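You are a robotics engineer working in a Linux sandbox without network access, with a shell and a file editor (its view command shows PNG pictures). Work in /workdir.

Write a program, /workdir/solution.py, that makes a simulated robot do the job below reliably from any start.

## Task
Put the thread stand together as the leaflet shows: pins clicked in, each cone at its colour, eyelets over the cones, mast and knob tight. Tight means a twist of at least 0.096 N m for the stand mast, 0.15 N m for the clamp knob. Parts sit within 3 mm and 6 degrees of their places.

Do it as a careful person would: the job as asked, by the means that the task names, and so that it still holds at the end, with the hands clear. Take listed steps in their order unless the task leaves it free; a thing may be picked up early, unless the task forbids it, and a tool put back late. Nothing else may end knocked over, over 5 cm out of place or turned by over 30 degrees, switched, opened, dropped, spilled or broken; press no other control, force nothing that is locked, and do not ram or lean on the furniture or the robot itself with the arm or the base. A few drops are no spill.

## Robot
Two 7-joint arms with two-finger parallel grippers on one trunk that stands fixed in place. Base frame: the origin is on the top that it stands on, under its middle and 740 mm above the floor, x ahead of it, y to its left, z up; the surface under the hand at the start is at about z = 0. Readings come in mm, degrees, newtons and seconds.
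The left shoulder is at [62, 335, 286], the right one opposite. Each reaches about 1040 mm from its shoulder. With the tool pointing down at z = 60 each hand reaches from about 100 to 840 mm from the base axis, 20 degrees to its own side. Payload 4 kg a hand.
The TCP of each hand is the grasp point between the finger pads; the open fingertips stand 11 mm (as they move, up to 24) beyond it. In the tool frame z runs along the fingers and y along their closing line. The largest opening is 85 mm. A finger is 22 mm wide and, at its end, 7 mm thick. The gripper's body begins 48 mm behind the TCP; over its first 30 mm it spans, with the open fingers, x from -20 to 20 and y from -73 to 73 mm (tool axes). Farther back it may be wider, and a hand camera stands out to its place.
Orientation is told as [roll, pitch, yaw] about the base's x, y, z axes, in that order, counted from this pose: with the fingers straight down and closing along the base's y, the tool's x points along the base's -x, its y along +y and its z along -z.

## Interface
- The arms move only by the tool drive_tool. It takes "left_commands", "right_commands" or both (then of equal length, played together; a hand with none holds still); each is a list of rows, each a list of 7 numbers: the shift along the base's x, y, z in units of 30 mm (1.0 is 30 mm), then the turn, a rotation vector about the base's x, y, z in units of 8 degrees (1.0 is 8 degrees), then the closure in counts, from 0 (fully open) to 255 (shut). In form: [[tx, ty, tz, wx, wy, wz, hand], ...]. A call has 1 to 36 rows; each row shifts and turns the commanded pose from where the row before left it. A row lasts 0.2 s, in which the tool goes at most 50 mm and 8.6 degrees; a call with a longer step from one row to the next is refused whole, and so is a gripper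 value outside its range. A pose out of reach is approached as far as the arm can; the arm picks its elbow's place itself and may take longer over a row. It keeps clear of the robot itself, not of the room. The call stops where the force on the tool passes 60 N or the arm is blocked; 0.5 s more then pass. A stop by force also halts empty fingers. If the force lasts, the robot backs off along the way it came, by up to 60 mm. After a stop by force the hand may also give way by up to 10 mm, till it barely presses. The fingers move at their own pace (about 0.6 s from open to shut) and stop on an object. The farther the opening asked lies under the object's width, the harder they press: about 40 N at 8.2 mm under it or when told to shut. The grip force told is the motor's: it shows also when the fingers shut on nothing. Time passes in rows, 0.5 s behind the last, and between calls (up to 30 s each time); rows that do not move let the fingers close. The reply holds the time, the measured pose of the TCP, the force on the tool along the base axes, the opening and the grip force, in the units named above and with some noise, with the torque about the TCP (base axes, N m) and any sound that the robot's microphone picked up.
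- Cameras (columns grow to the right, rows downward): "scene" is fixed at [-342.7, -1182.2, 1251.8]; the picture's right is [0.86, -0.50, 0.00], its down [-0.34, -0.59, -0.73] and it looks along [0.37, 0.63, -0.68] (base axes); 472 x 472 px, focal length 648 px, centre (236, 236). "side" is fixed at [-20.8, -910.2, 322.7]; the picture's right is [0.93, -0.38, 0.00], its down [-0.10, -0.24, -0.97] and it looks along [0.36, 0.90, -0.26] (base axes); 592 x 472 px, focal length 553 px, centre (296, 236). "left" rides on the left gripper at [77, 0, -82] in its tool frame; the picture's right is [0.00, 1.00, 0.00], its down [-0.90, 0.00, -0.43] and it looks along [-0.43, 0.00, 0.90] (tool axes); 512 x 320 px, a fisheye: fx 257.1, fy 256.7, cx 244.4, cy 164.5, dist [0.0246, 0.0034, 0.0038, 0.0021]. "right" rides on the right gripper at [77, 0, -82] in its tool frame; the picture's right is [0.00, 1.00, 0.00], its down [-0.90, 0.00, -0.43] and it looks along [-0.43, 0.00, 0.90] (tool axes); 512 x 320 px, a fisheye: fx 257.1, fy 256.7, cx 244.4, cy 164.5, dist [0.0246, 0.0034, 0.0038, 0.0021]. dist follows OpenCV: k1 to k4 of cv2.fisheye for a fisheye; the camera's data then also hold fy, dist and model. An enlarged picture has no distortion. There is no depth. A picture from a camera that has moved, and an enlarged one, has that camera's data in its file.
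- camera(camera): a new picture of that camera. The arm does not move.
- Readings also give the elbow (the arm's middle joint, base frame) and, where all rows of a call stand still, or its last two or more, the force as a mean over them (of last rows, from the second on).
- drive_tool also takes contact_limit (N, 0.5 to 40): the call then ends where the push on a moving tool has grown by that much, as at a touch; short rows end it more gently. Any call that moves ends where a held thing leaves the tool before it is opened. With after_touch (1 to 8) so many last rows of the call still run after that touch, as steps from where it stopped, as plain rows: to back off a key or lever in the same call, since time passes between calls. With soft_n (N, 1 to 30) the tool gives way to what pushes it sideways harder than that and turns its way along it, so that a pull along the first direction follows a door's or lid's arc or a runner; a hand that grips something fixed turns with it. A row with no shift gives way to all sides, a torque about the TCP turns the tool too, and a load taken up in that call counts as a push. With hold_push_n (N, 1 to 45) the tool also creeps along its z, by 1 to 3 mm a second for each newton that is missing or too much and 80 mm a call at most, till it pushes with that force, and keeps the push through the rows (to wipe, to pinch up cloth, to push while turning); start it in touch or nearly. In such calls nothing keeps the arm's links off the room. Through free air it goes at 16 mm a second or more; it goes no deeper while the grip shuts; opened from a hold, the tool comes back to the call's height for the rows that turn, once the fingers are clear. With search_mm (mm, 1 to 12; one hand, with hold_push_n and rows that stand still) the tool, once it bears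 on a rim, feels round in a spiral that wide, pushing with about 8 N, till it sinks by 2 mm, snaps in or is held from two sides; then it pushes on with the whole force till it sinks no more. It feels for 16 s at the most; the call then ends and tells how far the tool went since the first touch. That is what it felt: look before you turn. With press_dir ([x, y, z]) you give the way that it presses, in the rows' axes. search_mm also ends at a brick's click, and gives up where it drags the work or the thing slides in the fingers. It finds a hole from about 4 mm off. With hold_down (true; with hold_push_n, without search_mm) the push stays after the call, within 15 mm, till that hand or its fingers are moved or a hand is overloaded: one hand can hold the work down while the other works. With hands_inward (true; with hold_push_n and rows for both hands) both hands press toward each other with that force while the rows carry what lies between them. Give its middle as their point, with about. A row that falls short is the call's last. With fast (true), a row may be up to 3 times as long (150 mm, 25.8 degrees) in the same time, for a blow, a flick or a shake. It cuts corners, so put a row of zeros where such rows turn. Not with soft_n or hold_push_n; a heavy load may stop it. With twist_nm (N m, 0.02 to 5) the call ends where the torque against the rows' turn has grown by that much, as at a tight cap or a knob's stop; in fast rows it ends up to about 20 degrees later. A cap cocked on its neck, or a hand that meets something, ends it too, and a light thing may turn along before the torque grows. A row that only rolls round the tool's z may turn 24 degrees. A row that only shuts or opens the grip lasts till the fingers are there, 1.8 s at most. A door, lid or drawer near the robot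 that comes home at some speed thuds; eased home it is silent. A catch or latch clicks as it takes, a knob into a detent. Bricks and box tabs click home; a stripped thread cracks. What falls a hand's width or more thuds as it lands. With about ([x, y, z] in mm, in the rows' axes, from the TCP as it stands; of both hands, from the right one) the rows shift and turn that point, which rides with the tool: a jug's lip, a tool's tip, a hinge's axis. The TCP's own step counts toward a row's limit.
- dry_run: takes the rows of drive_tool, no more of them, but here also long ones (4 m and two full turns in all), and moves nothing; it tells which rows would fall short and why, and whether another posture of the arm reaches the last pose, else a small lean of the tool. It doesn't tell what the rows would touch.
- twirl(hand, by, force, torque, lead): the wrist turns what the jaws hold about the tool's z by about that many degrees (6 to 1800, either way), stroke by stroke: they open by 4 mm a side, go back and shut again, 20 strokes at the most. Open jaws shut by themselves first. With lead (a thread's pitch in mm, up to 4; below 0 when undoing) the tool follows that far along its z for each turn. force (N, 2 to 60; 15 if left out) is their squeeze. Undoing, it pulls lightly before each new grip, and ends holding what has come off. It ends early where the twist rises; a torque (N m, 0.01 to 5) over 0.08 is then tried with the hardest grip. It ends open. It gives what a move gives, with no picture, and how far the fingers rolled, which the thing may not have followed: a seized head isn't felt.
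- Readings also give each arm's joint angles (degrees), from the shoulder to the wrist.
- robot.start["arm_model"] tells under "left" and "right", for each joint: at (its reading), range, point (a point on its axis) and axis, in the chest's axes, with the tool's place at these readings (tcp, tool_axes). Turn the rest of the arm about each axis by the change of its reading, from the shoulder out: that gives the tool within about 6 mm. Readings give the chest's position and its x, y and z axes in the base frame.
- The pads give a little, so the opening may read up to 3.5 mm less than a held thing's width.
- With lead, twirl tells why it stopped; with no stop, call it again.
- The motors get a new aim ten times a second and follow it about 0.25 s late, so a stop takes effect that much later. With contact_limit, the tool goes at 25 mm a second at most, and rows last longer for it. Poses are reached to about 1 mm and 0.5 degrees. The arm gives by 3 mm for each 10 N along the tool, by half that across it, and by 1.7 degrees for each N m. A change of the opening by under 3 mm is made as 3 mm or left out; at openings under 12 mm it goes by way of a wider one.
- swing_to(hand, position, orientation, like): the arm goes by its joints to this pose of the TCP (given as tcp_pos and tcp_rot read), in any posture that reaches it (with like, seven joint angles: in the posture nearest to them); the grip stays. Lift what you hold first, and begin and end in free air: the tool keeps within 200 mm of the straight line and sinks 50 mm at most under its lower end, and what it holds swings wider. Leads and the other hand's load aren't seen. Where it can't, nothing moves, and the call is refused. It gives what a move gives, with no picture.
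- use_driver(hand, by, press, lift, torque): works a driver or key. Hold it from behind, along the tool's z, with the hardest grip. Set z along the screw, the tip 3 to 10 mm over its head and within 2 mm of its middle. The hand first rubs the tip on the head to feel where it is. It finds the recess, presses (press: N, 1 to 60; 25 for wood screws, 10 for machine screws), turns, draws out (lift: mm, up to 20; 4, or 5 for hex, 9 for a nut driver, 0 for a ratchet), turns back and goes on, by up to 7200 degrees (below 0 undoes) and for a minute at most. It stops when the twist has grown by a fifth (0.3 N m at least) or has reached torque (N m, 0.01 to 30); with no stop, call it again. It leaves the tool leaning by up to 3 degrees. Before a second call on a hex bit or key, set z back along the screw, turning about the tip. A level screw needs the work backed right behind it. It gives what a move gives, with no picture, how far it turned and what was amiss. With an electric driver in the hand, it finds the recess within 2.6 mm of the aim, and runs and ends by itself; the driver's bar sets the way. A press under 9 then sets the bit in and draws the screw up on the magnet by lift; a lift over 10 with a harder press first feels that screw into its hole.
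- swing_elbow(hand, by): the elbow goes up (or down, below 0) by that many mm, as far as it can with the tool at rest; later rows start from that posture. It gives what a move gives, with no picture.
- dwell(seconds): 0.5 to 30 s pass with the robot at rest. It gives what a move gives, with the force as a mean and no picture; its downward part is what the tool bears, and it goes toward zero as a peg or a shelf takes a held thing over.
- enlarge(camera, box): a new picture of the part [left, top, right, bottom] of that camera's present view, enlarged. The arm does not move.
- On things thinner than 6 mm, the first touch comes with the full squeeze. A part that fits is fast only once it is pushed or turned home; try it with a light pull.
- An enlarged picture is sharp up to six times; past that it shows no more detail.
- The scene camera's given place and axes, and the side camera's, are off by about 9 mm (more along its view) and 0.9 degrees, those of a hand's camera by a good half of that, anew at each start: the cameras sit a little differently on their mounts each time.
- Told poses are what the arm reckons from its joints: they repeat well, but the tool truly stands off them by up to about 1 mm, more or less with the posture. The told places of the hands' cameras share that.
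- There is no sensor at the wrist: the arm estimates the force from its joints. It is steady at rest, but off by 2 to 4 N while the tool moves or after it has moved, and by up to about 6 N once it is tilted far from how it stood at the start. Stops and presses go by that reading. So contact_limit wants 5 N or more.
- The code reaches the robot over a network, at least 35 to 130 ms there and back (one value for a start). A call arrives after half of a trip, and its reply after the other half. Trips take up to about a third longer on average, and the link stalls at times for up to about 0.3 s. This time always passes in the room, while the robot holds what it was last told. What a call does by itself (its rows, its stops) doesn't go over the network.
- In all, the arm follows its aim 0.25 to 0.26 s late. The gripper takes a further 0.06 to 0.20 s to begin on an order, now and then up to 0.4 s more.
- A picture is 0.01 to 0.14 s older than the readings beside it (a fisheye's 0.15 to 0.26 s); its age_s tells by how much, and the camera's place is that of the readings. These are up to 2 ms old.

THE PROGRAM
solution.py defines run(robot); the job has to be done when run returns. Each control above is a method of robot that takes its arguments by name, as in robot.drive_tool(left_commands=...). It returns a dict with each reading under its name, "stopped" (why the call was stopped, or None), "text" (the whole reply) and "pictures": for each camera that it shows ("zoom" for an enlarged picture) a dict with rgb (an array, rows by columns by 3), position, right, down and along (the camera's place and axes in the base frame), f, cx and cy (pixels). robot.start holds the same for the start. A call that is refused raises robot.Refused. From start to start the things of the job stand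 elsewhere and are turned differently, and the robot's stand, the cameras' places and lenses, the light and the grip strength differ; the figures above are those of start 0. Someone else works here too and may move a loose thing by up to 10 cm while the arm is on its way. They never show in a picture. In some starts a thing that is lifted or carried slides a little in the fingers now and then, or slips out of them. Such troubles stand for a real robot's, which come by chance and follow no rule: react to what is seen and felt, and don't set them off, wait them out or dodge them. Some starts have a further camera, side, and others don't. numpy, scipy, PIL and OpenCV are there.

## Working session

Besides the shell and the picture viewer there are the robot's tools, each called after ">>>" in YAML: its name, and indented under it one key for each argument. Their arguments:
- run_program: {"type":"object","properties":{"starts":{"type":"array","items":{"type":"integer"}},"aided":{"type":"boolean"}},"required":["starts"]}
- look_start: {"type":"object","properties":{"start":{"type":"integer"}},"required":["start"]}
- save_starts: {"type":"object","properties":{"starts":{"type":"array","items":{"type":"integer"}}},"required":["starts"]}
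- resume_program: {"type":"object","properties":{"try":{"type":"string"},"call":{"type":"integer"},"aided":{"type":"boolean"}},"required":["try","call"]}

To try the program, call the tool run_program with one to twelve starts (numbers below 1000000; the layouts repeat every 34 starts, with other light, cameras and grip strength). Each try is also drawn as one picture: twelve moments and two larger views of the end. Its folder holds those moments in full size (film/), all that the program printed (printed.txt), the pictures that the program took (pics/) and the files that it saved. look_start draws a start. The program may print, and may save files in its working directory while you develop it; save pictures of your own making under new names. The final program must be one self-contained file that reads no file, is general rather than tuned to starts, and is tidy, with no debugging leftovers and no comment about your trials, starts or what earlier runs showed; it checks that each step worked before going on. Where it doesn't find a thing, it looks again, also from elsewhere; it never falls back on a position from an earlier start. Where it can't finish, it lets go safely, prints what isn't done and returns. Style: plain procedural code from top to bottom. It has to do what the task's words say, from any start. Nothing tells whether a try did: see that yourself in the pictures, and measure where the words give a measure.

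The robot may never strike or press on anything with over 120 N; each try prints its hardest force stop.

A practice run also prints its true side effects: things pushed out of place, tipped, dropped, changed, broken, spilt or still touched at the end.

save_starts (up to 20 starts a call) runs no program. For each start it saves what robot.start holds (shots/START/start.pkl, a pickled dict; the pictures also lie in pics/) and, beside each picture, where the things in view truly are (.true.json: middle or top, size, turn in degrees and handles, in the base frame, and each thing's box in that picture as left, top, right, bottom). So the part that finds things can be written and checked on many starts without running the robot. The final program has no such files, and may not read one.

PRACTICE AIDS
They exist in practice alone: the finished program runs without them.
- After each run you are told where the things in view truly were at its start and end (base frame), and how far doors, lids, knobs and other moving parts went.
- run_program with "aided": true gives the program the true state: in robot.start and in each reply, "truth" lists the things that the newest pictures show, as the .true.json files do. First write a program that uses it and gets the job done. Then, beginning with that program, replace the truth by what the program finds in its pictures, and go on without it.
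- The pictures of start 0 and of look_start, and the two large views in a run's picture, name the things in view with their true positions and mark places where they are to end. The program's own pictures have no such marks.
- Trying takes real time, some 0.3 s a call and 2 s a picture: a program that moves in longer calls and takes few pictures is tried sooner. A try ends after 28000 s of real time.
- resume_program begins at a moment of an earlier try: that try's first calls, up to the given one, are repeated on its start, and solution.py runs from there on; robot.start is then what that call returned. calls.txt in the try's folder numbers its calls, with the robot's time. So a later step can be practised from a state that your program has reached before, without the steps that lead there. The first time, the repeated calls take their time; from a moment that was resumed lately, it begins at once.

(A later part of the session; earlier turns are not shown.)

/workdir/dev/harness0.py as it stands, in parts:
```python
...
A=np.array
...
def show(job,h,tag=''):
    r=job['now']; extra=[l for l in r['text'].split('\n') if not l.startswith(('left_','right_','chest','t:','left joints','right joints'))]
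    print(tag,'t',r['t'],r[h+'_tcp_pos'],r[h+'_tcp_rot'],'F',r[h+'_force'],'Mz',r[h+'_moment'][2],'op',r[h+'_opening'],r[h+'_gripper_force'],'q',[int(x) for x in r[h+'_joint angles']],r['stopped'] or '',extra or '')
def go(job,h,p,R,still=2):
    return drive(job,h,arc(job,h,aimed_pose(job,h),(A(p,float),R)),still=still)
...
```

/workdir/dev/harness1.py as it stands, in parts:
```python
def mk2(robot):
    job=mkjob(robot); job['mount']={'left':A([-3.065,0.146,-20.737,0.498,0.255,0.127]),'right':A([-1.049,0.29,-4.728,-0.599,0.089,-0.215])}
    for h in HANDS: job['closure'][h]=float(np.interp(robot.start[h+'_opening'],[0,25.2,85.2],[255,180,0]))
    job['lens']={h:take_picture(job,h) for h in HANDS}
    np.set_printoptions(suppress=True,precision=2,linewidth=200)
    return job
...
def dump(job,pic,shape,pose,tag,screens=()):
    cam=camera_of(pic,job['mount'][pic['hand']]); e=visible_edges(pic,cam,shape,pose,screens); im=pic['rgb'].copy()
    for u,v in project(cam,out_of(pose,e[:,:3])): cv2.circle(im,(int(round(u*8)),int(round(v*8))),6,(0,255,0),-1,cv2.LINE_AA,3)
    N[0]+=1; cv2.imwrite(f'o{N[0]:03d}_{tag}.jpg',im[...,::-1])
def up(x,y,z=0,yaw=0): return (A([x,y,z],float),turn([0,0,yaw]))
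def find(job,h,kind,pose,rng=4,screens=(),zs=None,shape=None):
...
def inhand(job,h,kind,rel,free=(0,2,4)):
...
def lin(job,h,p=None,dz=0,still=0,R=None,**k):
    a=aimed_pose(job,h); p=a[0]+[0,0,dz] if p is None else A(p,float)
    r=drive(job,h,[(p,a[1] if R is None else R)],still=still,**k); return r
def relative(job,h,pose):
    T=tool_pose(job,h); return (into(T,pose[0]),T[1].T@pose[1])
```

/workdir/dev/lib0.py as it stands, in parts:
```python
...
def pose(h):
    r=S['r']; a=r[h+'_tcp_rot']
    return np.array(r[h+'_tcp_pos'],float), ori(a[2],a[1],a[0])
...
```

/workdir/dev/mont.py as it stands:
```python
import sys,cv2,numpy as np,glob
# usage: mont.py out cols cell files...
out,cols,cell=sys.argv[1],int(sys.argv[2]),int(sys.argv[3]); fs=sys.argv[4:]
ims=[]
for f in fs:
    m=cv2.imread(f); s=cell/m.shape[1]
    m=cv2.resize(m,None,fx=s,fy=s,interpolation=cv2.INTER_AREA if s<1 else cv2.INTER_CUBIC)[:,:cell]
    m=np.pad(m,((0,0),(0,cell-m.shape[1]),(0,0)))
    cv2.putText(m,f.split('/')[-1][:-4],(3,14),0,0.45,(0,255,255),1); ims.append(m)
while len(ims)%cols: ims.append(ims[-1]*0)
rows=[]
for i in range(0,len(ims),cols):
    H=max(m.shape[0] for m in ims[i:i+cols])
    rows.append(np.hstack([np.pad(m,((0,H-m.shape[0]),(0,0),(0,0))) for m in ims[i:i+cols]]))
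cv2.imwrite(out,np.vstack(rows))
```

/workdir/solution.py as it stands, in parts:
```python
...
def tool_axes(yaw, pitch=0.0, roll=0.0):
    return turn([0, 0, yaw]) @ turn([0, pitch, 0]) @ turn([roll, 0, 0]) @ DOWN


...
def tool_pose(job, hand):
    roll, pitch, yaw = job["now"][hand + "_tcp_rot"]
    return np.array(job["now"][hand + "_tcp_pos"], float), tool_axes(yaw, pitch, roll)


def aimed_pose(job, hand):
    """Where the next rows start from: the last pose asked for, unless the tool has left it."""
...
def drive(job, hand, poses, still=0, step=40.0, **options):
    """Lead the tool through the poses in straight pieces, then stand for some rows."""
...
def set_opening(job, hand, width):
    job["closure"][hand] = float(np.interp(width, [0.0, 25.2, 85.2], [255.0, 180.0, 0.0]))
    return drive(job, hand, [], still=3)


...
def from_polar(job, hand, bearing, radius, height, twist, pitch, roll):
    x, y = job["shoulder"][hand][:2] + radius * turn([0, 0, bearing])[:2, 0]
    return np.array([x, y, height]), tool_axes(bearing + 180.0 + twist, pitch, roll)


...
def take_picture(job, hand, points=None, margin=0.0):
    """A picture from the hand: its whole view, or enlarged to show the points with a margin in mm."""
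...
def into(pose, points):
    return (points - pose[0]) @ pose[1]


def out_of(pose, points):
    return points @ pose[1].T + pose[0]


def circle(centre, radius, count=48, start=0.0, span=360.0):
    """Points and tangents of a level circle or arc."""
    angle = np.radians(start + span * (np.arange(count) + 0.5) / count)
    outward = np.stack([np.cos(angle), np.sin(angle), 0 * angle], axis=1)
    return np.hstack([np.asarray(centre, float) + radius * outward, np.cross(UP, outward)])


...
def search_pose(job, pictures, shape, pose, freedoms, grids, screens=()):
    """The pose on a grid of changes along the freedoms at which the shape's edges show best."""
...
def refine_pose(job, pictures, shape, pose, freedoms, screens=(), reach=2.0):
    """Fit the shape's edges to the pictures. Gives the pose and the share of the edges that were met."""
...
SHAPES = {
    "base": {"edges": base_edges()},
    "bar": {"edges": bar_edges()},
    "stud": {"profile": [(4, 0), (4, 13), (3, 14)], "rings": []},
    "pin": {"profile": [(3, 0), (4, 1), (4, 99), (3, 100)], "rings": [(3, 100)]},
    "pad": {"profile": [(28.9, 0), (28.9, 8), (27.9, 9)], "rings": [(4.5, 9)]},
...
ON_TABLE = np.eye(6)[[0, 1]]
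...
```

View /workdir/tmp/m.png

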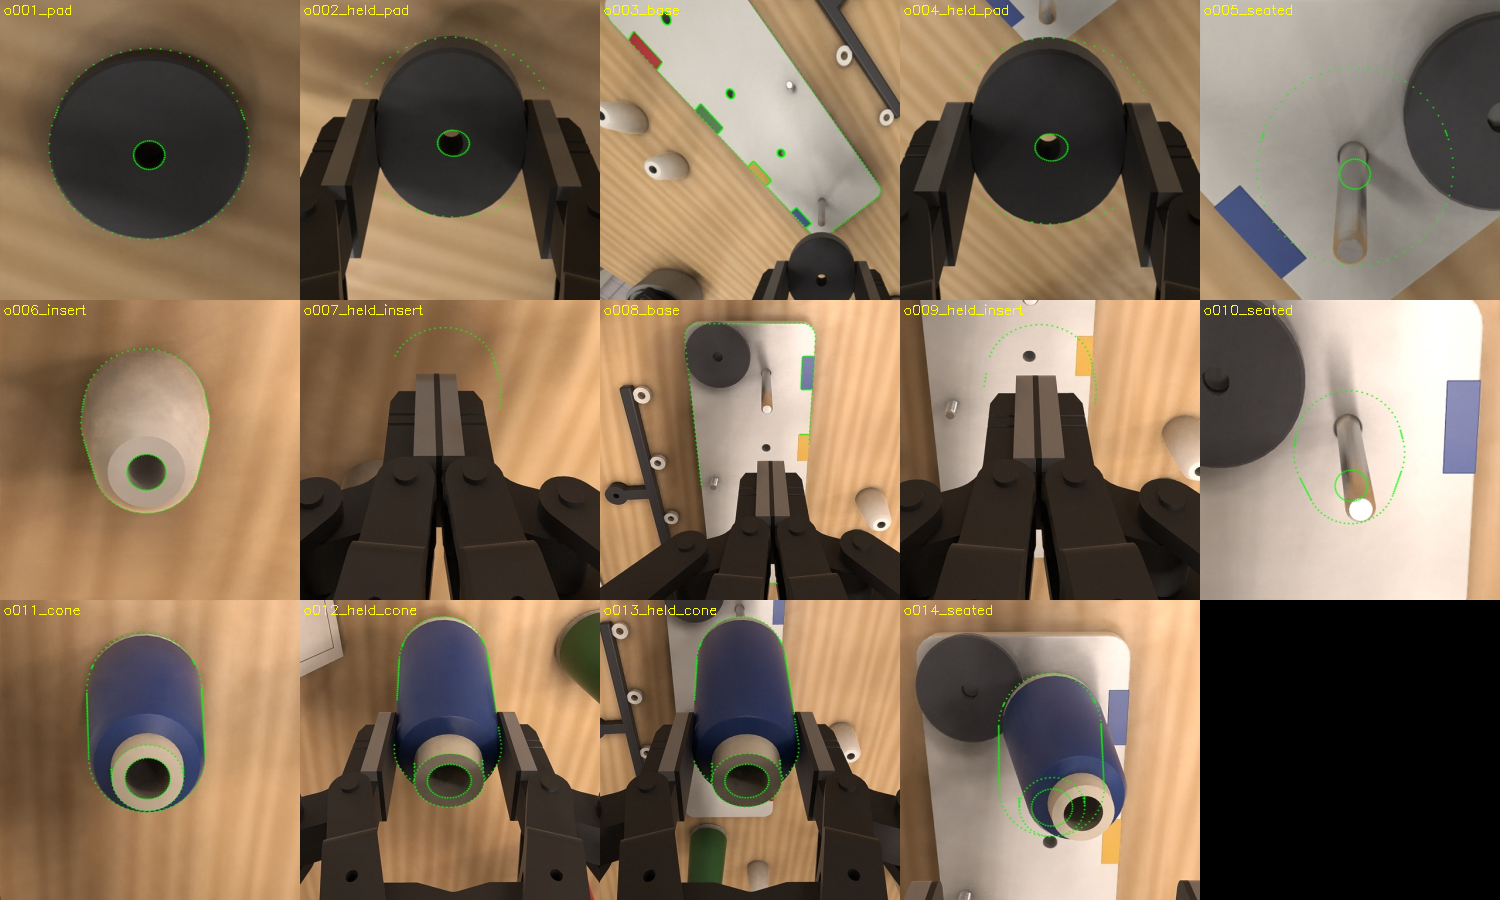

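```bash
cd /workdir
cat > dev/e7.py <<'E'
TOP={"edges":circle([0,0,0],3,32)}
def ring(job,h,r,p,tag,rng=3,m=16):
    sh={"edges":circle([0,0,0],r,32)}; pose=up(*p); pic=take_picture(job,h,pose[0],m); g=np.linspace(-rng,rng,31)
    p2=search_pose(job,[pic],sh,pose,ON_TABLE,[g,g]); p2,s=refine_pose(job,[pic],sh,p2,ON_TABLE,(),0.5)
    print('ring',tag,p2[0],'d',p2[0]-pose[0],'share',round(s,2)); dump(job,pic,sh,p2,tag); return p2[0]
def settle(job,h,p):
    lin(job,h,p,still=2)
    for k in range(3):
        e=p-tool_pose(job,h)[0]; print('  err',e)
        if np.hypot(*e[:2])<0.25: break
        lin(job,h,aimed_pose(job,h)[0]+e*[1,1,0],still=2)
def run(robot):
    job=mk2(robot); h='right'; base=up(320.96,80.31,0,-90)
    lin(job,h,dz=30); go(job,h,[354,-183,95],tool_axes(200)); set_opening(job,h,72)
    pad=find(job,h,'pad',up(354,-183),4)
    lin(job,h,pad[0]+[0,0,22]); show(job,h,'at pad'); set_opening(job,h,52); show(job,h,'closed'); rel=relative(job,h,up(*pad[0][:2],9)); print(rel[0])
    lin(job,h,dz=30,step=10); show(job,h,'lift');  lin(job,h,dz=130)
    hole=out_of(base,A([120,0,20.]))
    go(job,h,hole+[0,0,190],tool_axes(230))
    top=ring(job,h,3,hole+[0,0,85],'pintop'); T=tool_pose(job,h); c=ring(job,h,4.5,out_of(T,rel[0]),'padhole'); r=into(T,c); print('in tool',r); R=aimed_pose(job,h)[1]
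    take_picture(job,h,c,45)
    settle(job,h,top+[0,0,13]-T[1]@r); show(job,h,'above')
    r=lin(job,h,dz=-18,step=2,contact_limit=6); show(job,h,'down')
    if r['stopped']:
        drive(job,h,[],still=4,hold_push_n=6,search_mm=4); show(job,h,'search')
    lin(job,h,[*aimed_pose(job,h)[0][:2],62],step=5,contact_limit=8); show(job,h,'down2')
    set_opening(job,h,66); show(job,h,'rel'); lin(job,h,dz=100,still=2)
    p=take_picture(job,h,hole,45); ps=search_pose(job,[p],SHAPES['pad'],up(hole[0],hole[1],20),np.eye(6)[[2]],[np.arange(-4,30,0.3)]); print('pad z',ps[0]); dump(job,p,SHAPES['pad'],ps,'seated')
    go(job,h,[300,-250,300],tool_axes(200)); go(job,h,*from_polar(job,h,0,300,450,0,0,0))
    h='left'; go(job,h,[196,123,300],tool_axes(120)); go(job,h,[196,123,140],tool_axes(120)); set_opening(job,h,55)
    ins=find(job,h,'insert',up(196,123),4)
    lin(job,h,ins[0]+[0,0,30]); show(job,h,'at ins'); set_opening(job,h,0); show(job,h,'closed'); rel=relative(job,h,ins)
    lin(job,h,dz=30,step=10); show(job,h,'lift'); r2=inhand(job,h,'insert',rel); lin(job,h,dz=130)
    go(job,h,hole+[0,0,190],tool_axes(90))
    top=ring(job,h,3,hole+[0,0,85],'pintop'); T=tool_pose(job,h); c=ring(job,h,4.5,out_of(T,out_of(rel,A([0,0,44.]))),'inshole'); print('in tool',into(T,c))
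    r2=inhand(job,h,'insert',r2); R=aimed_pose(job,h)[1]
    settle(job,h,top+[0,0,4]-T[1]@r2[0]); show(job,h,'above')
    r=lin(job,h,dz=-18,step=2,contact_limit=6); show(job,h,'down')
    if r['stopped']:
        drive(job,h,[],still=4,hold_push_n=6,search_mm=4); show(job,h,'search')
    lin(job,h,[*aimed_pose(job,h)[0][:2],62],step=5,contact_limit=8); show(job,h,'down2')
    set_opening(job,h,50); show(job,h,'rel'); lin(job,h,dz=120,still=2)
    p=take_picture(job,h,hole+[0,0,30],45); ps=search_pose(job,[p],SHAPES['insert'],up(hole[0],hole[1],29),np.eye(6)[[2]],[np.arange(-4,30,0.3)]); print('ins z',ps[0]); dump(job,p,SHAPES['insert'],ps,'seated')
    go(job,h,[476,302,200],tool_axes(90)); set_opening(job,h,66)
    cone=find(job,h,'cone',up(476,303),4)
    lin(job,h,cone[0]+[0,0,98]); show(job,h,'at cone'); set_opening(job,h,0); show(job,h,'closed'); rel=relative(job,h,cone)
    lin(job,h,dz=30,step=10); show(job,h,'lift'); r2=inhand(job,h,'cone',rel); lin(job,h,dz=110)
    go(job,h,hole+[0,0,220],tool_axes(90)); r2=inhand(job,h,'cone',r2); R=aimed_pose(job,h)[1]; take_picture(job,h)
    settle(job,h,top+[0,0,4]-R@r2[0]); show(job,h,'above')
    lin(job,h,dz=-90,step=4,contact_limit=8); show(job,h,'down'); print('cone z',out_of(tool_pose(job,h),r2[0]))
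    set_opening(job,h,60); show(job,h,'rel'); lin(job,h,dz=90,still=2)
    p=take_picture(job,h,hole+[0,0,60],65); ps=search_pose(job,[p],SHAPES['cone'],up(hole[0],hole[1],29),np.eye(6)[[2]],[np.arange(-4,30,0.3)]); print('cone z',ps[0]); dump(job,p,SHAPES['cone'],ps,'seated')
    go(job,h,*from_polar(job,h,10,300,450,0,0,0))
E
sed -i "s/r\['stopped'\] or '',extra or ''/str(extra or '')[:330]/" dev/harness0.py
cat src/*.py dev/harness0.py dev/harness1.py dev/e7.py > solution.py
```

```text
(no output)
```

>>> resume_program:
  try: "009_start2"
  call: 48
  aided: true

```text
start 2: the program ran to its end; ended at 182 s after 65 calls; force stops 0; side effects: none; picture: runs/012_start2/film.png
truly, at the start (base frame, mm): stand base middle [335.0, 80.0, 17.0], turned -90.0 degrees; felt pad middle [290.0, -293.0, 5.0], turned -124.0 degrees; cone insert middle [204.0, 188.0, 22.0], turned -39.0 degrees; thread cone middle [366.0, 535.0, 54.0], turned 103.0 degrees; felt pad middle [625.0, -297.0, 5.0], turned 156.0 degrees; cone insert middle [154.0, 277.0, 22.0], turned 62.0 degrees; thread cone middle [366.0, 306.0, 54.0], turned 84.0 degrees; felt pad middle [354.0, -183.0, 5.0], turned -168.0 degrees; cone insert middle [196.0, 123.0, 22.0], turned -46.0 degrees; thread cone middle [163.0, 434.0, 54.0], turned -14.0 degrees; felt pad middle [285.0, -439.0, 5.0], turned -68.0 degrees; cone insert middle [280.0, 294.0, 22.0], turned 51.0 degrees; thread cone middle [476.0, 302.0, 54.0], turned 166.0 degrees; guide bar middle [470.0, 108.0, 5.0], turned -87.0 degrees; spool pin middle [495.0, -110.0, 56.0], turned 0.0 degrees; spool pin middle [495.0, -155.0, 56.0], turned 0.0 degrees
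truly, at the end (base frame, mm): stand base middle [335.0, 80.0, 17.0], turned -90.0 degrees; felt pad middle [290.0, -293.0, 5.0], turned -124.0 degrees; cone insert middle [204.0, 188.0, 22.0], turned -39.0 degrees; thread cone middle [366.0, 535.0, 54.0], turned 103.0 degrees; felt pad middle [625.0, -297.0, 5.0], turned 156.0 degrees; cone insert middle [154.0, 277.0, 22.0], turned 62.0 degrees; thread cone middle [366.0, 306.0, 54.0], turned 84.0 degrees; felt pad middle [321.0, -40.0, 25.0], turned -140.0 degrees; cone insert middle [145.0, 191.0, 22.0], turned -39.0 degrees; thread cone middle [163.0, 434.0, 54.0], turned -14.0 degrees; felt pad middle [285.0, -439.0, 5.0], turned -68.0 degrees; cone insert middle [280.0, 294.0, 22.0], turned 51.0 degrees; thread cone middle [321.0, -40.0, 83.0], turned 166.0 degrees; guide bar middle [470.0, 108.0, 5.0], turned -87.0 degrees; spool pin middle [320.0, -40.0, 55.0], turned -40.0 degrees; spool pin middle [495.0, -155.0, 56.0], turned 0.0 degrees
```

```bash
cd /workdir && cut -c1-260 runs/012_start2/log.txt; python dev/mont.py tmp/m.png 5 300 runs/012_start2/o*.jpg
```

```text
find pad [ 354.11 -182.41    0.  ] 0.0 d [0.11 0.59 0.  ] share 0.93
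at pad t 87.8 [354.0, -182.6, 21.6] [0.0, 0.0, -159.8] F [-1.2, 0.1, 0.5] Mz -0.07 op 72.0 0.0 q [21, 34, -6, 128, 12, 17, -18] 
closed t 89.3 [354.0, -183.1, 22.2] [0.1, 0.0, -159.8] F [-0.9, -0.1, 2.1] Mz -0.08 op 53.2 2.4 q [21, 34, -6, 128, 12, 17, -18] 
[ 0.34 -0.63 13.2 ]
lift t 90.5 [354.3, -182.5, 52.3] [0.0, 0.1, -159.8] F [-0.8, 0.5, 0.0] Mz -0.01 op 53.2 2.6 q [20, 30, -8, 127, 10, 22, -17] 
ring pintop [320.62 -38.57 105.  ] d [-0.34  1.12  0.  ] share 1.0
ring padhole [320.75 -39.17 196.  ] d [ 0.39 -0.18  0.  ] share 0.66
in tool [ 0.45 -0.22 13.2 ]
  err [0.48 0.4  0.3 ]
  err [-0.22 -0.4   0.2 ]
  err [-0.32 -0.4   0.1 ]
above t 99.0 [320.2, -39.3, 131.2] [0.2, 0.3, -129.8] F [-0.5, 0.9, 0.1] Mz 0.13 op 53.2 2.4 q [32, 26, -21, 111, 13, 44, -11] 
down t 101.4 [320.3, -39.6, 112.3] [0.2, 0.3, -129.8] F [-1.3, 0.6, 0.4] Mz -0.06 op 53.2 2.6 q [33, 28, -20, 113, 14, 40, -12] 
down2 t 104.2 [320.5, -39.4, 61.0] [0.2, 0.3, -129.8] F [-0.9, -0.7, 0.9] Mz -0.14 op 53.2 2.0 q [36, 34, -16, 116, 18, 32, -15] 
rel t 105.5 [320.4, -39.5, 60.8] [0.2, 0.3, -129.8] F [-0.9, -0.7, 1.1] Mz -0.13 op 66.0 0.1 q [36, 34, -16, 116, 18, 32, -15] 
pad z [320.96 -39.69  18.1 ]
find insert [196.77 124.12   0.  ] 0.0 d [0.77 1.12 0.  ] share 1.0
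at ins t 119.6 [196.6, 124.0, 29.1] [-0.1, -0.1, 120.0] F [-0.4, -1.4, -0.3] Mz -0.08 op 55.2 0.2 q [49, 30, -8, 142, 31, 8, -28] 
closed t 121.2 [196.5, 123.9, 29.0] [-0.2, 0.0, 120.0] F [-0.3, -1.1, -0.6] Mz -0.16 op 0.0 20.6 q [50, 30, -8, 143, 31, 8, -28] 
lift t 122.3 [196.3, 124.3, 59.5] [-0.2, 0.0, 120.0] F [-1.4, -1.4, -1.5] Mz -0.19 op 0.0 20.8 q [42, 24, -17, 141, 26, 16, -24] 
inhand insert prior [-0.05 -0.24 29.  ] [ 0. -0. -1.] fit [-0.35 -0.15 29.22] tilt [0.11 0.08] share 0.0
ring pintop [321.6  -38.55 105.  ] d [0.64 1.14 0.  ] share 0.84
ring inshole [318.8  -42.75 224.  ] d [-3. -3.  0.] share 0.0
in tool [  2.95   2.6  -15.  ]
inhand insert prior [-0.35 -0.15 29.22] [ 0.  0. -1.] fit [ 0.68  0.06 30.46] tilt [-1.41 -4.79] share 0.05
  err [0.16 0.03 1.26]
above t 127.6 [321.5, -37.9, 138.2] [0.0, 0.1, 90.0] F [0.9, -1.4, -0.4] Mz -0.15 op 0.0 20.9 q [32, 34, -33, 99, 22, 53, 15] 
down t 129.8 [321.8, -38.4, 128.4] [0.0, 0.1, 90.1] F [0.5, -1.0, -0.4] Mz -0.1 op 0.0 20.7 q [33, 35, -32, 99, 23, 51, 14] ["stopped in row 8 (left hand): the force on the tool changed by as much as was asked; the commanded pose now lies on the row's line, as
search t 146.9 [324.7, -39.2, 128.3] [-0.1, 0.2, 90.0] F [-1.8, -0.6, 4.6] Mz -0.23 op 0.0 20.6 q [32, 35, -32, 99, 23, 51, 14] ['the left tool went since the first touch: [2.6, -0.5, -0.1]']
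down2 t 148.0 [325.8, -39.7, 128.4] [-0.1, 0.4, 90.0] F [-1.0, -1.4, -0.2] Mz -0.13 op 0.0 21.5 q [32, 35, -32, 99, 23, 51, 15] ["stopped in row 3 (left hand): the force on the tool changed by as much as was asked; the commanded pose now lies on the row's line
rel t 149.7 [324.7, -38.9, 128.1] [0.3, 0.0, 90.0] F [-0.4, -1.4, -0.3] Mz -0.25 op 50.4 0.1 q [32, 35, -32, 99, 23, 52, 15] 
ins z [320.96 -39.69  40.9 ]
find cone [476.85 304.3    0.  ] 0.0 d [0.85 1.3  0.  ] share 0.89
at cone t 157.3 [476.6, 303.8, 97.5] [-0.1, -0.2, 90.0] F [-1.5, -2.2, -0.5] Mz -0.15 op 66.4 0.1 q [-15, 34, -27, 108, 22, 42, 65] 
closed t 158.9 [476.3, 304.2, 97.5] [-0.2, -0.2, 90.0] F [-1.6, -1.6, -0.4] Mz -0.19 op 42.8 27.1 q [-15, 34, -27, 108, 22, 42, 65] 
lift t 160.0 [477.0, 304.3, 128.1] [-0.1, -0.2, 89.9] F [-1.7, -1.9, -1.8] Mz -0.27 op 42.8 26.9 q [-17, 31, -29, 106, 20, 47, 67] 
inhand cone prior [ 0.24 -0.21 97.5 ] [-0. -0. -1.] fit [ 0.05  0.04 97.96] tilt [-0.05 -0.34] share 0.93
inhand cone prior [ 0.05  0.04 97.96] [-0.   -0.01 -1.  ] fit [ 0.31  0.02 97.91] tilt [-0.12 -0.34] share 0.93
  err [ 0.32 -0.04  0.11]
  err [-0.38 -0.64  0.51]
  err [ 0.32  0.06 -0.59]
above t 169.3 [322.0, -38.8, 206.6] [0.0, 0.0, 90.0] F [0.5, -0.7, -0.8] Mz -0.07 op 42.8 26.2 q [31, 29, -35, 92, 18, 63, 18] 
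down t 174.4 [322.0, -38.8, 126.1] [0.0, -0.1, 90.0] F [0.4, -0.4, -1.3] Mz -0.05 op 42.8 26.6 q [32, 35, -33, 99, 24, 51, 13] ["stopped in row 23 (left hand): the force on the tool changed by as much as was asked; the commanded pose now lies on the row's line
cone z [321.98 -38.94  28.19]
rel t 175.8 [322.0, -38.9, 126.1] [0.0, 0.0, 90.0] F [0.3, -0.3, 0.0] Mz -0.04 op 60.1 0.0 q [32, 35, -33, 99, 24, 51, 13] 
cone z [320.96 -39.69  41.5 ]
```

View /workdir/tmp/m.png

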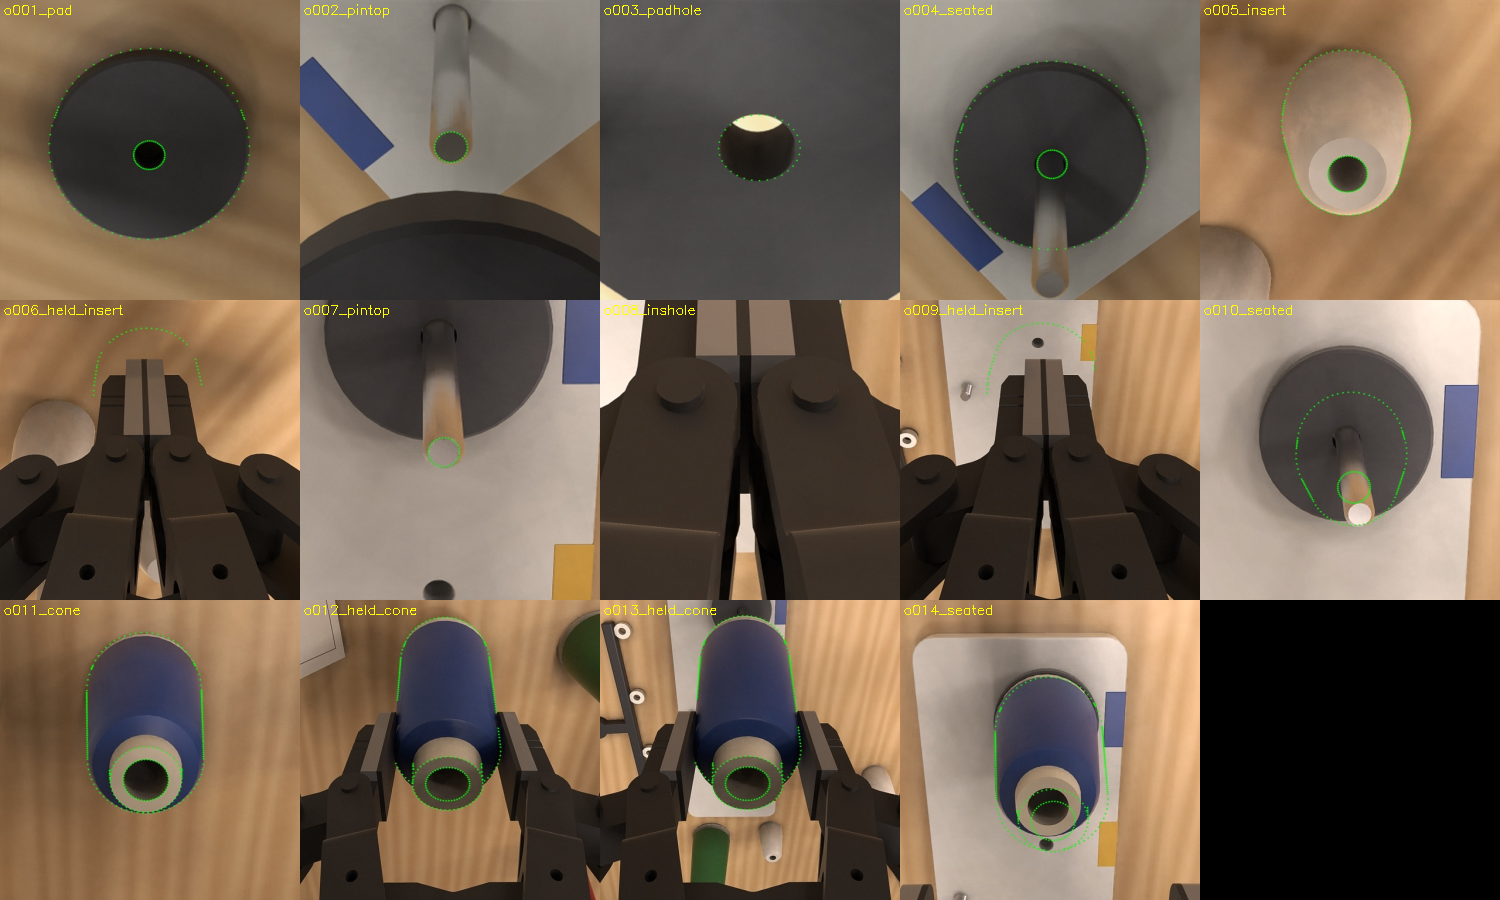

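```bash
cd /workdir && sed -n 49,120p runs/012_start2/calls.txt | tr '\n' ';'; python - <<'E'
import json,glob
d=json.load(open(glob.glob('/workdir/shots/2/pics/*scene.true.json')[0]))
print()
for t in d if isinstance(d,list) else d['things']: print(t)
E
```

```text
49 82.1 s camera;50 82.2 s camera;51 83.0 s drive_tool;52 84.9 s drive_tool;53 86.7 s drive_tool;54 86.7 s enlarge;55 87.8 s drive_tool;56 89.3 s drive_tool;57 90.5 s drive_tool;58 92.0 s drive_tool;59 93.9 s drive_tool;60 94.0 s enlarge;61 94.1 s enlarge;62 94.2 s enlarge;63 95.6 s drive_tool;64 96.8 s drive_tool;65 97.9 s drive_tool;66 99.0 s drive_tool;67 101.4 s drive_tool;68 104.2 s drive_tool;69 105.5 s drive_tool;70 107.1 s drive_tool;71 107.1 s enlarge;72 109.7 s drive_tool;73 111.7 s drive_tool;74 114.8 s drive_tool;75 116.8 s drive_tool;76 118.3 s drive_tool;77 118.4 s enlarge;78 119.6 s drive_tool;79 121.2 s drive_tool;80 122.3 s drive_tool;81 122.4 s enlarge;82 123.8 s drive_tool;83 125.9 s drive_tool;84 126.0 s enlarge;85 126.1 s enlarge;86 126.2 s enlarge;87 127.6 s drive_tool;88 129.8 s drive_tool;89 146.9 s drive_tool;90 148.0 s drive_tool;91 149.7 s drive_tool;92 151.3 s drive_tool;93 151.3 s enlarge;94 154.5 s drive_tool;95 156.0 s drive_tool;96 156.1 s enlarge;97 157.3 s drive_tool;98 158.9 s drive_tool;99 160.0 s drive_tool;100 160.1 s enlarge;101 161.4 s drive_tool;102 164.6 s drive_tool;103 164.6 s enlarge;104 164.7 s camera;105 165.9 s drive_tool;106 167.0 s drive_tool;107 168.2 s drive_tool;108 169.3 s drive_tool;109 174.4 s drive_tool;110 175.8 s drive_tool;111 177.3 s drive_tool;112 177.4 s enlarge;113 181.6 s drive_tool;
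{'name': 'stand base', 'centre': [335.0, 80.0, 17.0], 'size': [330.0, 116.0, 34.0], 'yaw': -90.0, 'tilt': 0, 'foot_top_z': [0.0, 34.0], 'box': [163, 174, 228, 256]}
{'name': 'felt pad', 'centre': [290.0, -293.0, 5.0], 'size': [58.0, 58.0, 9.0], 'yaw': -124.0, 'tilt': 0, 'foot_top_z': [0.0, 9.0], 'box': [270, 293, 293, 312]}
{'name': 'cone insert', 'centre': [204.0, 188.0, 22.0], 'size': [34.0, 34.0, 44.0], 'yaw': -39.0, 'tilt': 0, 'foot_top_z': [0.0, 44.0], 'box': [146, 201, 158, 218]}
{'name': 'thread cone', 'centre': [366.0, 535.0, 54.0], 'size': [56.0, 56.0, 108.0], 'yaw': 103.0, 'tilt': 0, 'foot_top_z': [0.0, 108.0], 'box': [128, 106, 145, 140]}
{'name': 'felt pad', 'centre': [625.0, -297.0, 5.0], 'size': [58.0, 58.0, 9.0], 'yaw': 156.0, 'tilt': 0, 'foot_top_z': [0.0, 9.0], 'box': [364, 237, 385, 254]}
{'name': 'cone insert', 'centre': [154.0, 277.0, 22.0], 'size': [34.0, 34.0, 44.0], 'yaw': 62.0, 'tilt': 0, 'foot_top_z': [0.0, 44.0], 'box': [115, 191, 127, 208]}
{'name': 'thread cone', 'centre': [366.0, 306.0, 54.0], 'size': [56.0, 56.0, 108.0], 'yaw': 84.0, 'tilt': 0, 'foot_top_z': [0.0, 108.0], 'box': [167, 141, 184, 176]}
{'name': 'felt pad', 'centre': [354.0, -183.0, 5.0], 'size': [58.0, 58.0, 9.0], 'yaw': -168.0, 'tilt': 0, 'foot_top_z': [0.0, 9.0], 'box': [263, 257, 284, 275]}
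{'name': 'cone insert', 'centre': [196.0, 123.0, 22.0], 'size': [34.0, 34.0, 44.0], 'yaw': -46.0, 'tilt': 0, 'foot_top_z': [0.0, 44.0], 'box': [156, 214, 168, 232]}
{'name': 'thread cone', 'centre': [163.0, 434.0, 54.0], 'size': [56.0, 56.0, 108.0], 'yaw': -14.0, 'tilt': 0, 'foot_top_z': [0.0, 108.0], 'box': [91, 145, 107, 181]}
{'name': 'felt pad', 'centre': [285.0, -439.0, 5.0], 'size': [58.0, 58.0, 9.0], 'yaw': -68.0, 'tilt': 0, 'foot_top_z': [0.0, 9.0], 'box': [307, 330, 331, 352]}
{'name': 'cone insert', 'centre': [280.0, 294.0, 22.0], 'size': [34.0, 34.0, 44.0], 'yaw': 51.0, 'tilt': 0, 'foot_top_z': [0.0, 44.0], 'box': [148, 171, 160, 188]}
{'name': 'thread cone', 'centre': [476.0, 302.0, 54.0], 'size': [56.0, 56.0, 108.0], 'yaw': 166.0, 'tilt': 0, 'foot_top_z': [0.0, 108.0], 'box': [196, 128, 214, 163]}
{'name': 'guide bar', 'centre': [470.0, 108.0, 5.0], 'size': [260.0, 78.0, 10.0], 'yaw': -87.0, 'tilt': 0, 'foot_top_z': [0.0, 10.0], 'box': [205, 169, 233, 190]}
{'name': 'spool pin', 'centre': [495.0, -110.0, 56.0], 'size': [8.0, 8.0, 100.0], 'yaw': 0.0, 'tilt': 0, 'foot_top_z': [6.0, 106.0], 'box': [294, 201, 299, 222]}
{'name': 'spool pin', 'centre': [495.0, -155.0, 56.0], 'size': [8.0, 8.0, 100.0], 'yaw': 0.0, 'tilt': 0, 'foot_top_z': [6.0, 106.0], 'box': [305, 210, 310, 231]}
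```

View /workdir/runs/012_start2/film.png

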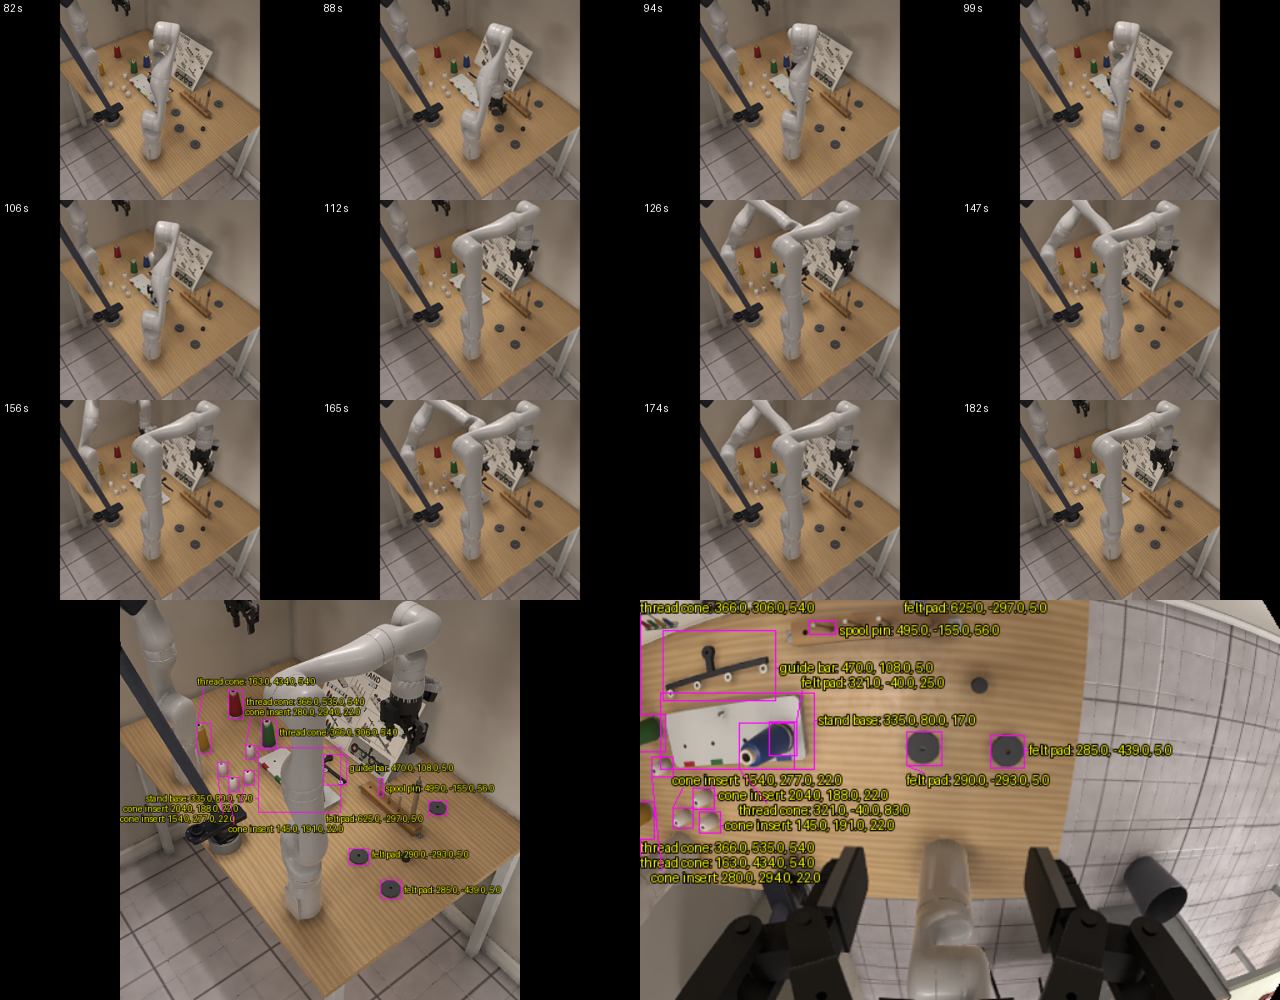

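```bash
cd /workdir && cat dev/e4.py dev/e6.py; grep -n -i knob dev/g*.py | head
```

```text
def run(robot):
    job=mkjob(robot); untwist(job); D=[]
    def keep(tag,*a): 
        p=take_picture(job,h,*a); p['tag']=tag; D.append(p)
    b=A(tr(job,'stand base')[0]['centre'])+[0,0,2]
    def view(P,dist,yaw,pit):
        R=tool_axes(yaw,pit); go(job,h,A(P)-R[:,2]*dist,R); show(job,h)
    for h in ('right','left'):
        y0=180+(50 if h=='right' else -40)
        for dy,yaw,dist,pit in ((0,180,260,0),(-80,y0-80,150,0),(80,y0+80,150,0),(80,y0-80,180,0),(-80,y0+80,180,0),(0,y0,170,22),(0,y0,170,-20),(0,180,100,0)):
            view(b+[-14,dy,0],dist,yaw,pit); keep('base',b+A([[-14,dy-60,0],[-14,dy+60,0]]),45)
        keep('stud',b+[44,0,8],25)
        view(b,260,180,0); keep('whole',b+A([[0,-165,0],[0,165,0]]),70)
        if h=='right':
            for tag,P,m,vs in (('bar',[470,108,5],140,((230,180,0),(200,120,0))),('hub',[485,108,5],50,((150,180,0),(170,120,10))),
                   ('rack',[495,-200,40],170,((330,180,0),(330,300,0),(330,120,0))),
                   ('pin',[495,-155,90],40,((190,180,0),(190,100,0),(170,300,-15))),
                   ('mast',[495,-305,190],45,((130,180,0),(120,100,-25),(120,300,-25))),
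                   ('pad',[354,-183,5],40,((250,180,0),(110,180,0),(110,120,-25))),('knob',[374,-400,10],60,((150,180,0),(120,260,0),(120,120,-25)))):
                for v in vs:
                    if v==vs[0]: go(job,h,tool_pose(job,h)[0]*[1,1,0]+[0,0,340],tool_pose(job,h)[1]); view(P,340-P[2],v[1],0)
                    view(P,*v); keep(tag,A(P,float),m)
        else:
            for tag,P,m,vs in (('cone',[366,535,54],65,((200,220,0),(170,220,-25),(170,120,-30))),('insert',[280,294,22],32,((220,180,0),(220,100,0))),('insert',[204,188,22],32,((120,130,-20),(120,130,-40)))):
                for v in vs:
                    if v==vs[0]: go(job,h,tool_pose(job,h)[0]*[1,1,0]+[0,0,300],tool_pose(job,h)[1]); view(P,300-P[2],v[1],0)
                    view(P,*v); keep(tag,A(P,float),m)
        go(job,h,tool_pose(job,h)[0]*[1,1,0]+[0,0,430],tool_pose(job,h)[1])
        s=1 if h=='left' else -1
        for x,y in ((330,330),(560,330),(560,60),(300,60)):
            q=polar(job,h,A([x,s*y,430.]),np.eye(3)@DOWN); go(job,h,*from_polar(job,h,q[0],q[1],430,0,15,0)); show(job,h,'survey'); keep('survey')
        go(job,h,*from_polar(job,h,0,300,480,0,0,0))
    p,R=tool_pose(job,h)
    for d in (0,0,0.2,0.2,0.2,-0.2,-0.2,0.5,-0.5,1,-1):
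        call(job,'drive_tool',left_commands=[[d/30,0,0,0,0,0,0]]+[[0]*7]*2); print(d,job['now']['left_tcp_pos'])
    pickle.dump(D,open('geo.pkl','wb'))
def run(robot):
    job=mk2(robot); untwist(job); h='right'; D=[]
    go(job,'left',[430,230,330],tool_axes(-90,-45)); show(job,'left')
    for yaw,w in ((180,85),(270,85),(270,25),(90,25)):
        go(job,h,[420,-100,200],tool_axes(yaw)); set_opening(job,h,w); D.append((take_picture(job,'left',A([420,-100,290.]),140),tool_pose(job,h)))
    pickle.dump(D,open('grip.pkl','wb'))
    go(job,'left',*from_polar(job,'left',10,300,450,0,0,0))
    R=tool_axes(270); go(job,h,[420,-100,230],tool_axes(180)); go(job,h,[495,-110,190],R); set_opening(job,h,40)
    top=dict(edges=circle([0,0,100],3,32))
    pin=find(job,h,'pin',up(495,-109.3,6),3,zs=(70,100))
    set_opening(job,h,25)
    lin(job,h,pin[0]+[0,0,88]); show(job,h,'at pin')
    set_opening(job,h,0); show(job,h,'closed'); rel=relative(job,h,pin)
    lin(job,h,dz=40,step=10); show(job,h,'lift'); lin(job,h,dz=40)
    go(job,h,[321,-40,175],tool_axes(230)); show(job,h)
    base=find(job,h,'base',up(320.5,81,0,-90),3)
    r2=inhand(job,h,'pin',rel)
    hole=out_of(base,A([120,0,20.])); R=aimed_pose(job,h)[1]
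    lin(job,h,hole+[0,0,25]-R@rel[0],still=2); r2=inhand(job,h,'pin',rel)
    lin(job,h,hole+[0,0,3]-R@rel[0],still=2); show(job,h,'above')
    take_picture(job,h,hole,25)
    lin(job,h,dz=-20,step=2,contact_limit=8); show(job,h,'down'); print('tip z',out_of(tool_pose(job,h),rel[0]))
    for f in (10,20,30,40):
        drive(job,h,[],still=8,hold_push_n=f); show(job,h,f'push {f}'); print('tip z',out_of(tool_pose(job,h),rel[0]))
    r2=inhand(job,h,'pin',rel)
    lin(job,h,dz=9,step=3); show(job,h,'relax')
    set_opening(job,h,25); lin(job,h,dz=90,still=2)
    p=take_picture(job,h,hole+A([[0,0,0],[0,0,90]]),20)
    ps=search_pose(job,[p],SHAPES['pin'],up(hole[0],hole[1],6),np.eye(6)[[2]],[np.arange(-6,14,0.3)]); print('pin z',ps[0]); dump(job,p,SHAPES['pin'],ps,'seated')
dev/g1.py:9:# knob
dev/g1.py:10:P=T('knob'); c=[]
dev/g1.py:15:O+=shapefit('knob x y r h',P,lambda x,k:(dict(profile=[(x[2],0),(x[2],x[3])],rings=[]),at(*x[:2])),[c[0],c[1],13,18])[1:]
```

```bash
cd /workdir && python - <<'E'
s=open('dev/e7.py').read()
open('dev/harness2.py','w').write(s[:s.index('def run(')])
E
cat > dev/e8.py <<'E'
def run(robot):
    job=mk2(robot); h='left'; base=up(320.96,80.31,0,-90); hole=out_of(base,A([120,0,20.])); stud=out_of(base,A([0,56,20.]))
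    go(job,h,[280,294,200],tool_axes(20)); set_opening(job,h,50)
    go(job,h,[204,188,200],tool_axes(130));go(job,h,[204,188,140],tool_axes(130))
    ins=find(job,h,'insert',up(204,189),4)
    lin(job,h,ins[0]+[0,0,30]); show(job,h,'at ins'); set_opening(job,h,0); show(job,h,'closed'); rel=relative(job,h,ins)
    lin(job,h,dz=30,step=10); show(job,h,'lift'); r2=inhand(job,h,'insert',rel); lin(job,h,dz=130)
    go(job,h,hole+[0,0,190],tool_axes(90))
    top=ring(job,h,3,hole+[0,0,85],'pintop'); T=tool_pose(job,h); c=ring(job,h,4.5,out_of(T,out_of(rel,A([0,0,44.]))),'inshole'); print('in tool',into(T,c))
    r2=inhand(job,h,'insert',r2); R=aimed_pose(job,h)[1]
    settle(job,h,top+[0,0,4]-T[1]@r2[0]); show(job,h,'above')
    r=lin(job,h,dz=-18,step=2,contact_limit=6); show(job,h,'down')
    if r['stopped']:
        drive(job,h,[],still=4,hold_push_n=6,search_mm=4); show(job,h,'search')
    lin(job,h,[*aimed_pose(job,h)[0][:2],62],step=5,contact_limit=8); show(job,h,'down2')
    set_opening(job,h,50); show(job,h,'rel'); lin(job,h,dz=120,still=2)
    p=take_picture(job,h,hole+[0,0,30],45); ps=search_pose(job,[p],SHAPES['insert'],up(hole[0],hole[1],29),np.eye(6)[[2]],[np.arange(-4,30,0.3)]); print('ins z',ps[0]); dump(job,p,SHAPES['insert'],ps,'seated')
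    go(job,h,[476,302,200],tool_axes(90)); set_opening(job,h,66)
    cone=find(job,h,'cone',up(476,303),4)
    lin(job,h,cone[0]+[0,0,98]); show(job,h,'at cone'); set_opening(job,h,0); show(job,h,'closed'); rel=relative(job,h,cone)
    lin(job,h,dz=30,step=10); show(job,h,'lift'); r2=inhand(job,h,'cone',rel); lin(job,h,dz=110)
    go(job,h,hole+[0,0,220],tool_axes(90)); r2=inhand(job,h,'cone',r2); R=aimed_pose(job,h)[1]
    settle(job,h,top+[0,0,4]-R@r2[0]); show(job,h,'above')
    lin(job,h,dz=-90,step=4,contact_limit=8); show(job,h,'down'); print('cone z',out_of(tool_pose(job,h),r2[0]))
    set_opening(job,h,60); show(job,h,'rel'); lin(job,h,dz=90,still=2)
    go(job,h,*from_polar(job,h,10,300,450,0,0,0))
    h='right'; go(job,h,[495,-305,300],tool_axes(180)); set_opening(job,h,40)
    mast=find(job,h,'mast',up(495,-304.5,6),3,zs=(150,222))
    lin(job,h,mast[0]+[0,0,182]); show(job,h,'at mast'); set_opening(job,h,0); show(job,h,'closed'); rel=relative(job,h,mast)
    lin(job,h,dz=40,step=10); show(job,h,'lift'); r2=inhand(job,h,'mast',rel); lin(job,h,dz=130)
    go(job,h,stud+[0,0,340],tool_axes(230)); lin(job,h,stud+[0,0,250],still=2)
    s=find(job,h,'stud',up(*stud),3); t=ring(job,h,3,stud+[0,0,14],'studtop'); r2=inhand(job,h,'mast',rel)
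    T=tool_pose(job,h); b=out_of(T,r2[0]); dump(job,take_picture(job,h,b,22),SHAPES['mast'],(b,T[1]@r2[1]),'mastfoot')
    settle(job,h,t+[0,0,3]-T[1]@r2[0]); show(job,h,'above'); take_picture(job,h,t,22)
    lin(job,h,dz=-18,step=1.5,contact_limit=6); show(job,h,'down'); print('foot',out_of(tool_pose(job,h),r2[0])); take_picture(job,h,t,22)
E
cat src/*.py dev/harness[012].py dev/e8.py > solution.py
```

```text
(no output)
```

>>> resume_program:
  try: "012_start2"
  call: 82
  aided: true

```text
start 2: the program ran to its end; ended at 208 s after 61 calls; force stops 0; side effects: ts mast is still touched; picture: runs/013_start2/film.png
truly, at the start (base frame, mm): stand base middle [335.0, 80.0, 17.0], turned -90.0 degrees; felt pad middle [290.0, -293.0, 5.0], turned -124.0 degrees; cone insert middle [204.0, 188.0, 22.0], turned -39.0 degrees; thread cone middle [366.0, 535.0, 54.0], turned 103.0 degrees; felt pad middle [625.0, -297.0, 5.0], turned 156.0 degrees; cone insert middle [154.0, 277.0, 22.0], turned 62.0 degrees; thread cone middle [366.0, 306.0, 54.0], turned 84.0 degrees; felt pad middle [354.0, -183.0, 5.0], turned -168.0 degrees; cone insert middle [196.0, 123.0, 22.0], turned -46.0 degrees; thread cone middle [163.0, 434.0, 54.0], turned -14.0 degrees; felt pad middle [285.0, -439.0, 5.0], turned -68.0 degrees; cone insert middle [280.0, 294.0, 22.0], turned 51.0 degrees; thread cone middle [476.0, 302.0, 54.0], turned 166.0 degrees; guide bar middle [470.0, 108.0, 5.0], turned -87.0 degrees; spool pin middle [495.0, -110.0, 56.0], turned 0.0 degrees; spool pin middle [495.0, -155.0, 56.0], turned 0.0 degrees
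truly, at the end (base frame, mm): stand base middle [335.0, 80.0, 17.0], turned -90.0 degrees; felt pad middle [290.0, -293.0, 5.0], turned -124.0 degrees; cone insert middle [204.0, 188.0, 22.0], turned -39.0 degrees; thread cone middle [366.0, 535.0, 54.0], turned 103.0 degrees; felt pad middle [625.0, -297.0, 5.0], turned 156.0 degrees; cone insert middle [154.0, 277.0, 22.0], turned 62.0 degrees; thread cone middle [366.0, 306.0, 54.0], turned 84.0 degrees; felt pad middle [321.0, -40.0, 25.0], turned -139.0 degrees; cone insert middle [145.0, 191.0, 22.0], turned -39.0 degrees; thread cone middle [163.0, 434.0, 54.0], turned -14.0 degrees; felt pad middle [285.0, -439.0, 5.0], turned -68.0 degrees; cone insert middle [280.0, 294.0, 22.0], turned 51.0 degrees; thread cone middle [321.0, -39.0, 83.0], turned 167.0 degrees; guide bar middle [470.0, 108.0, 5.0], turned -87.0 degrees; spool pin middle [322.0, -40.0, 55.0], turned -39.0 degrees; spool pin middle [495.0, -155.0, 56.0], turned 0.0 degrees
```

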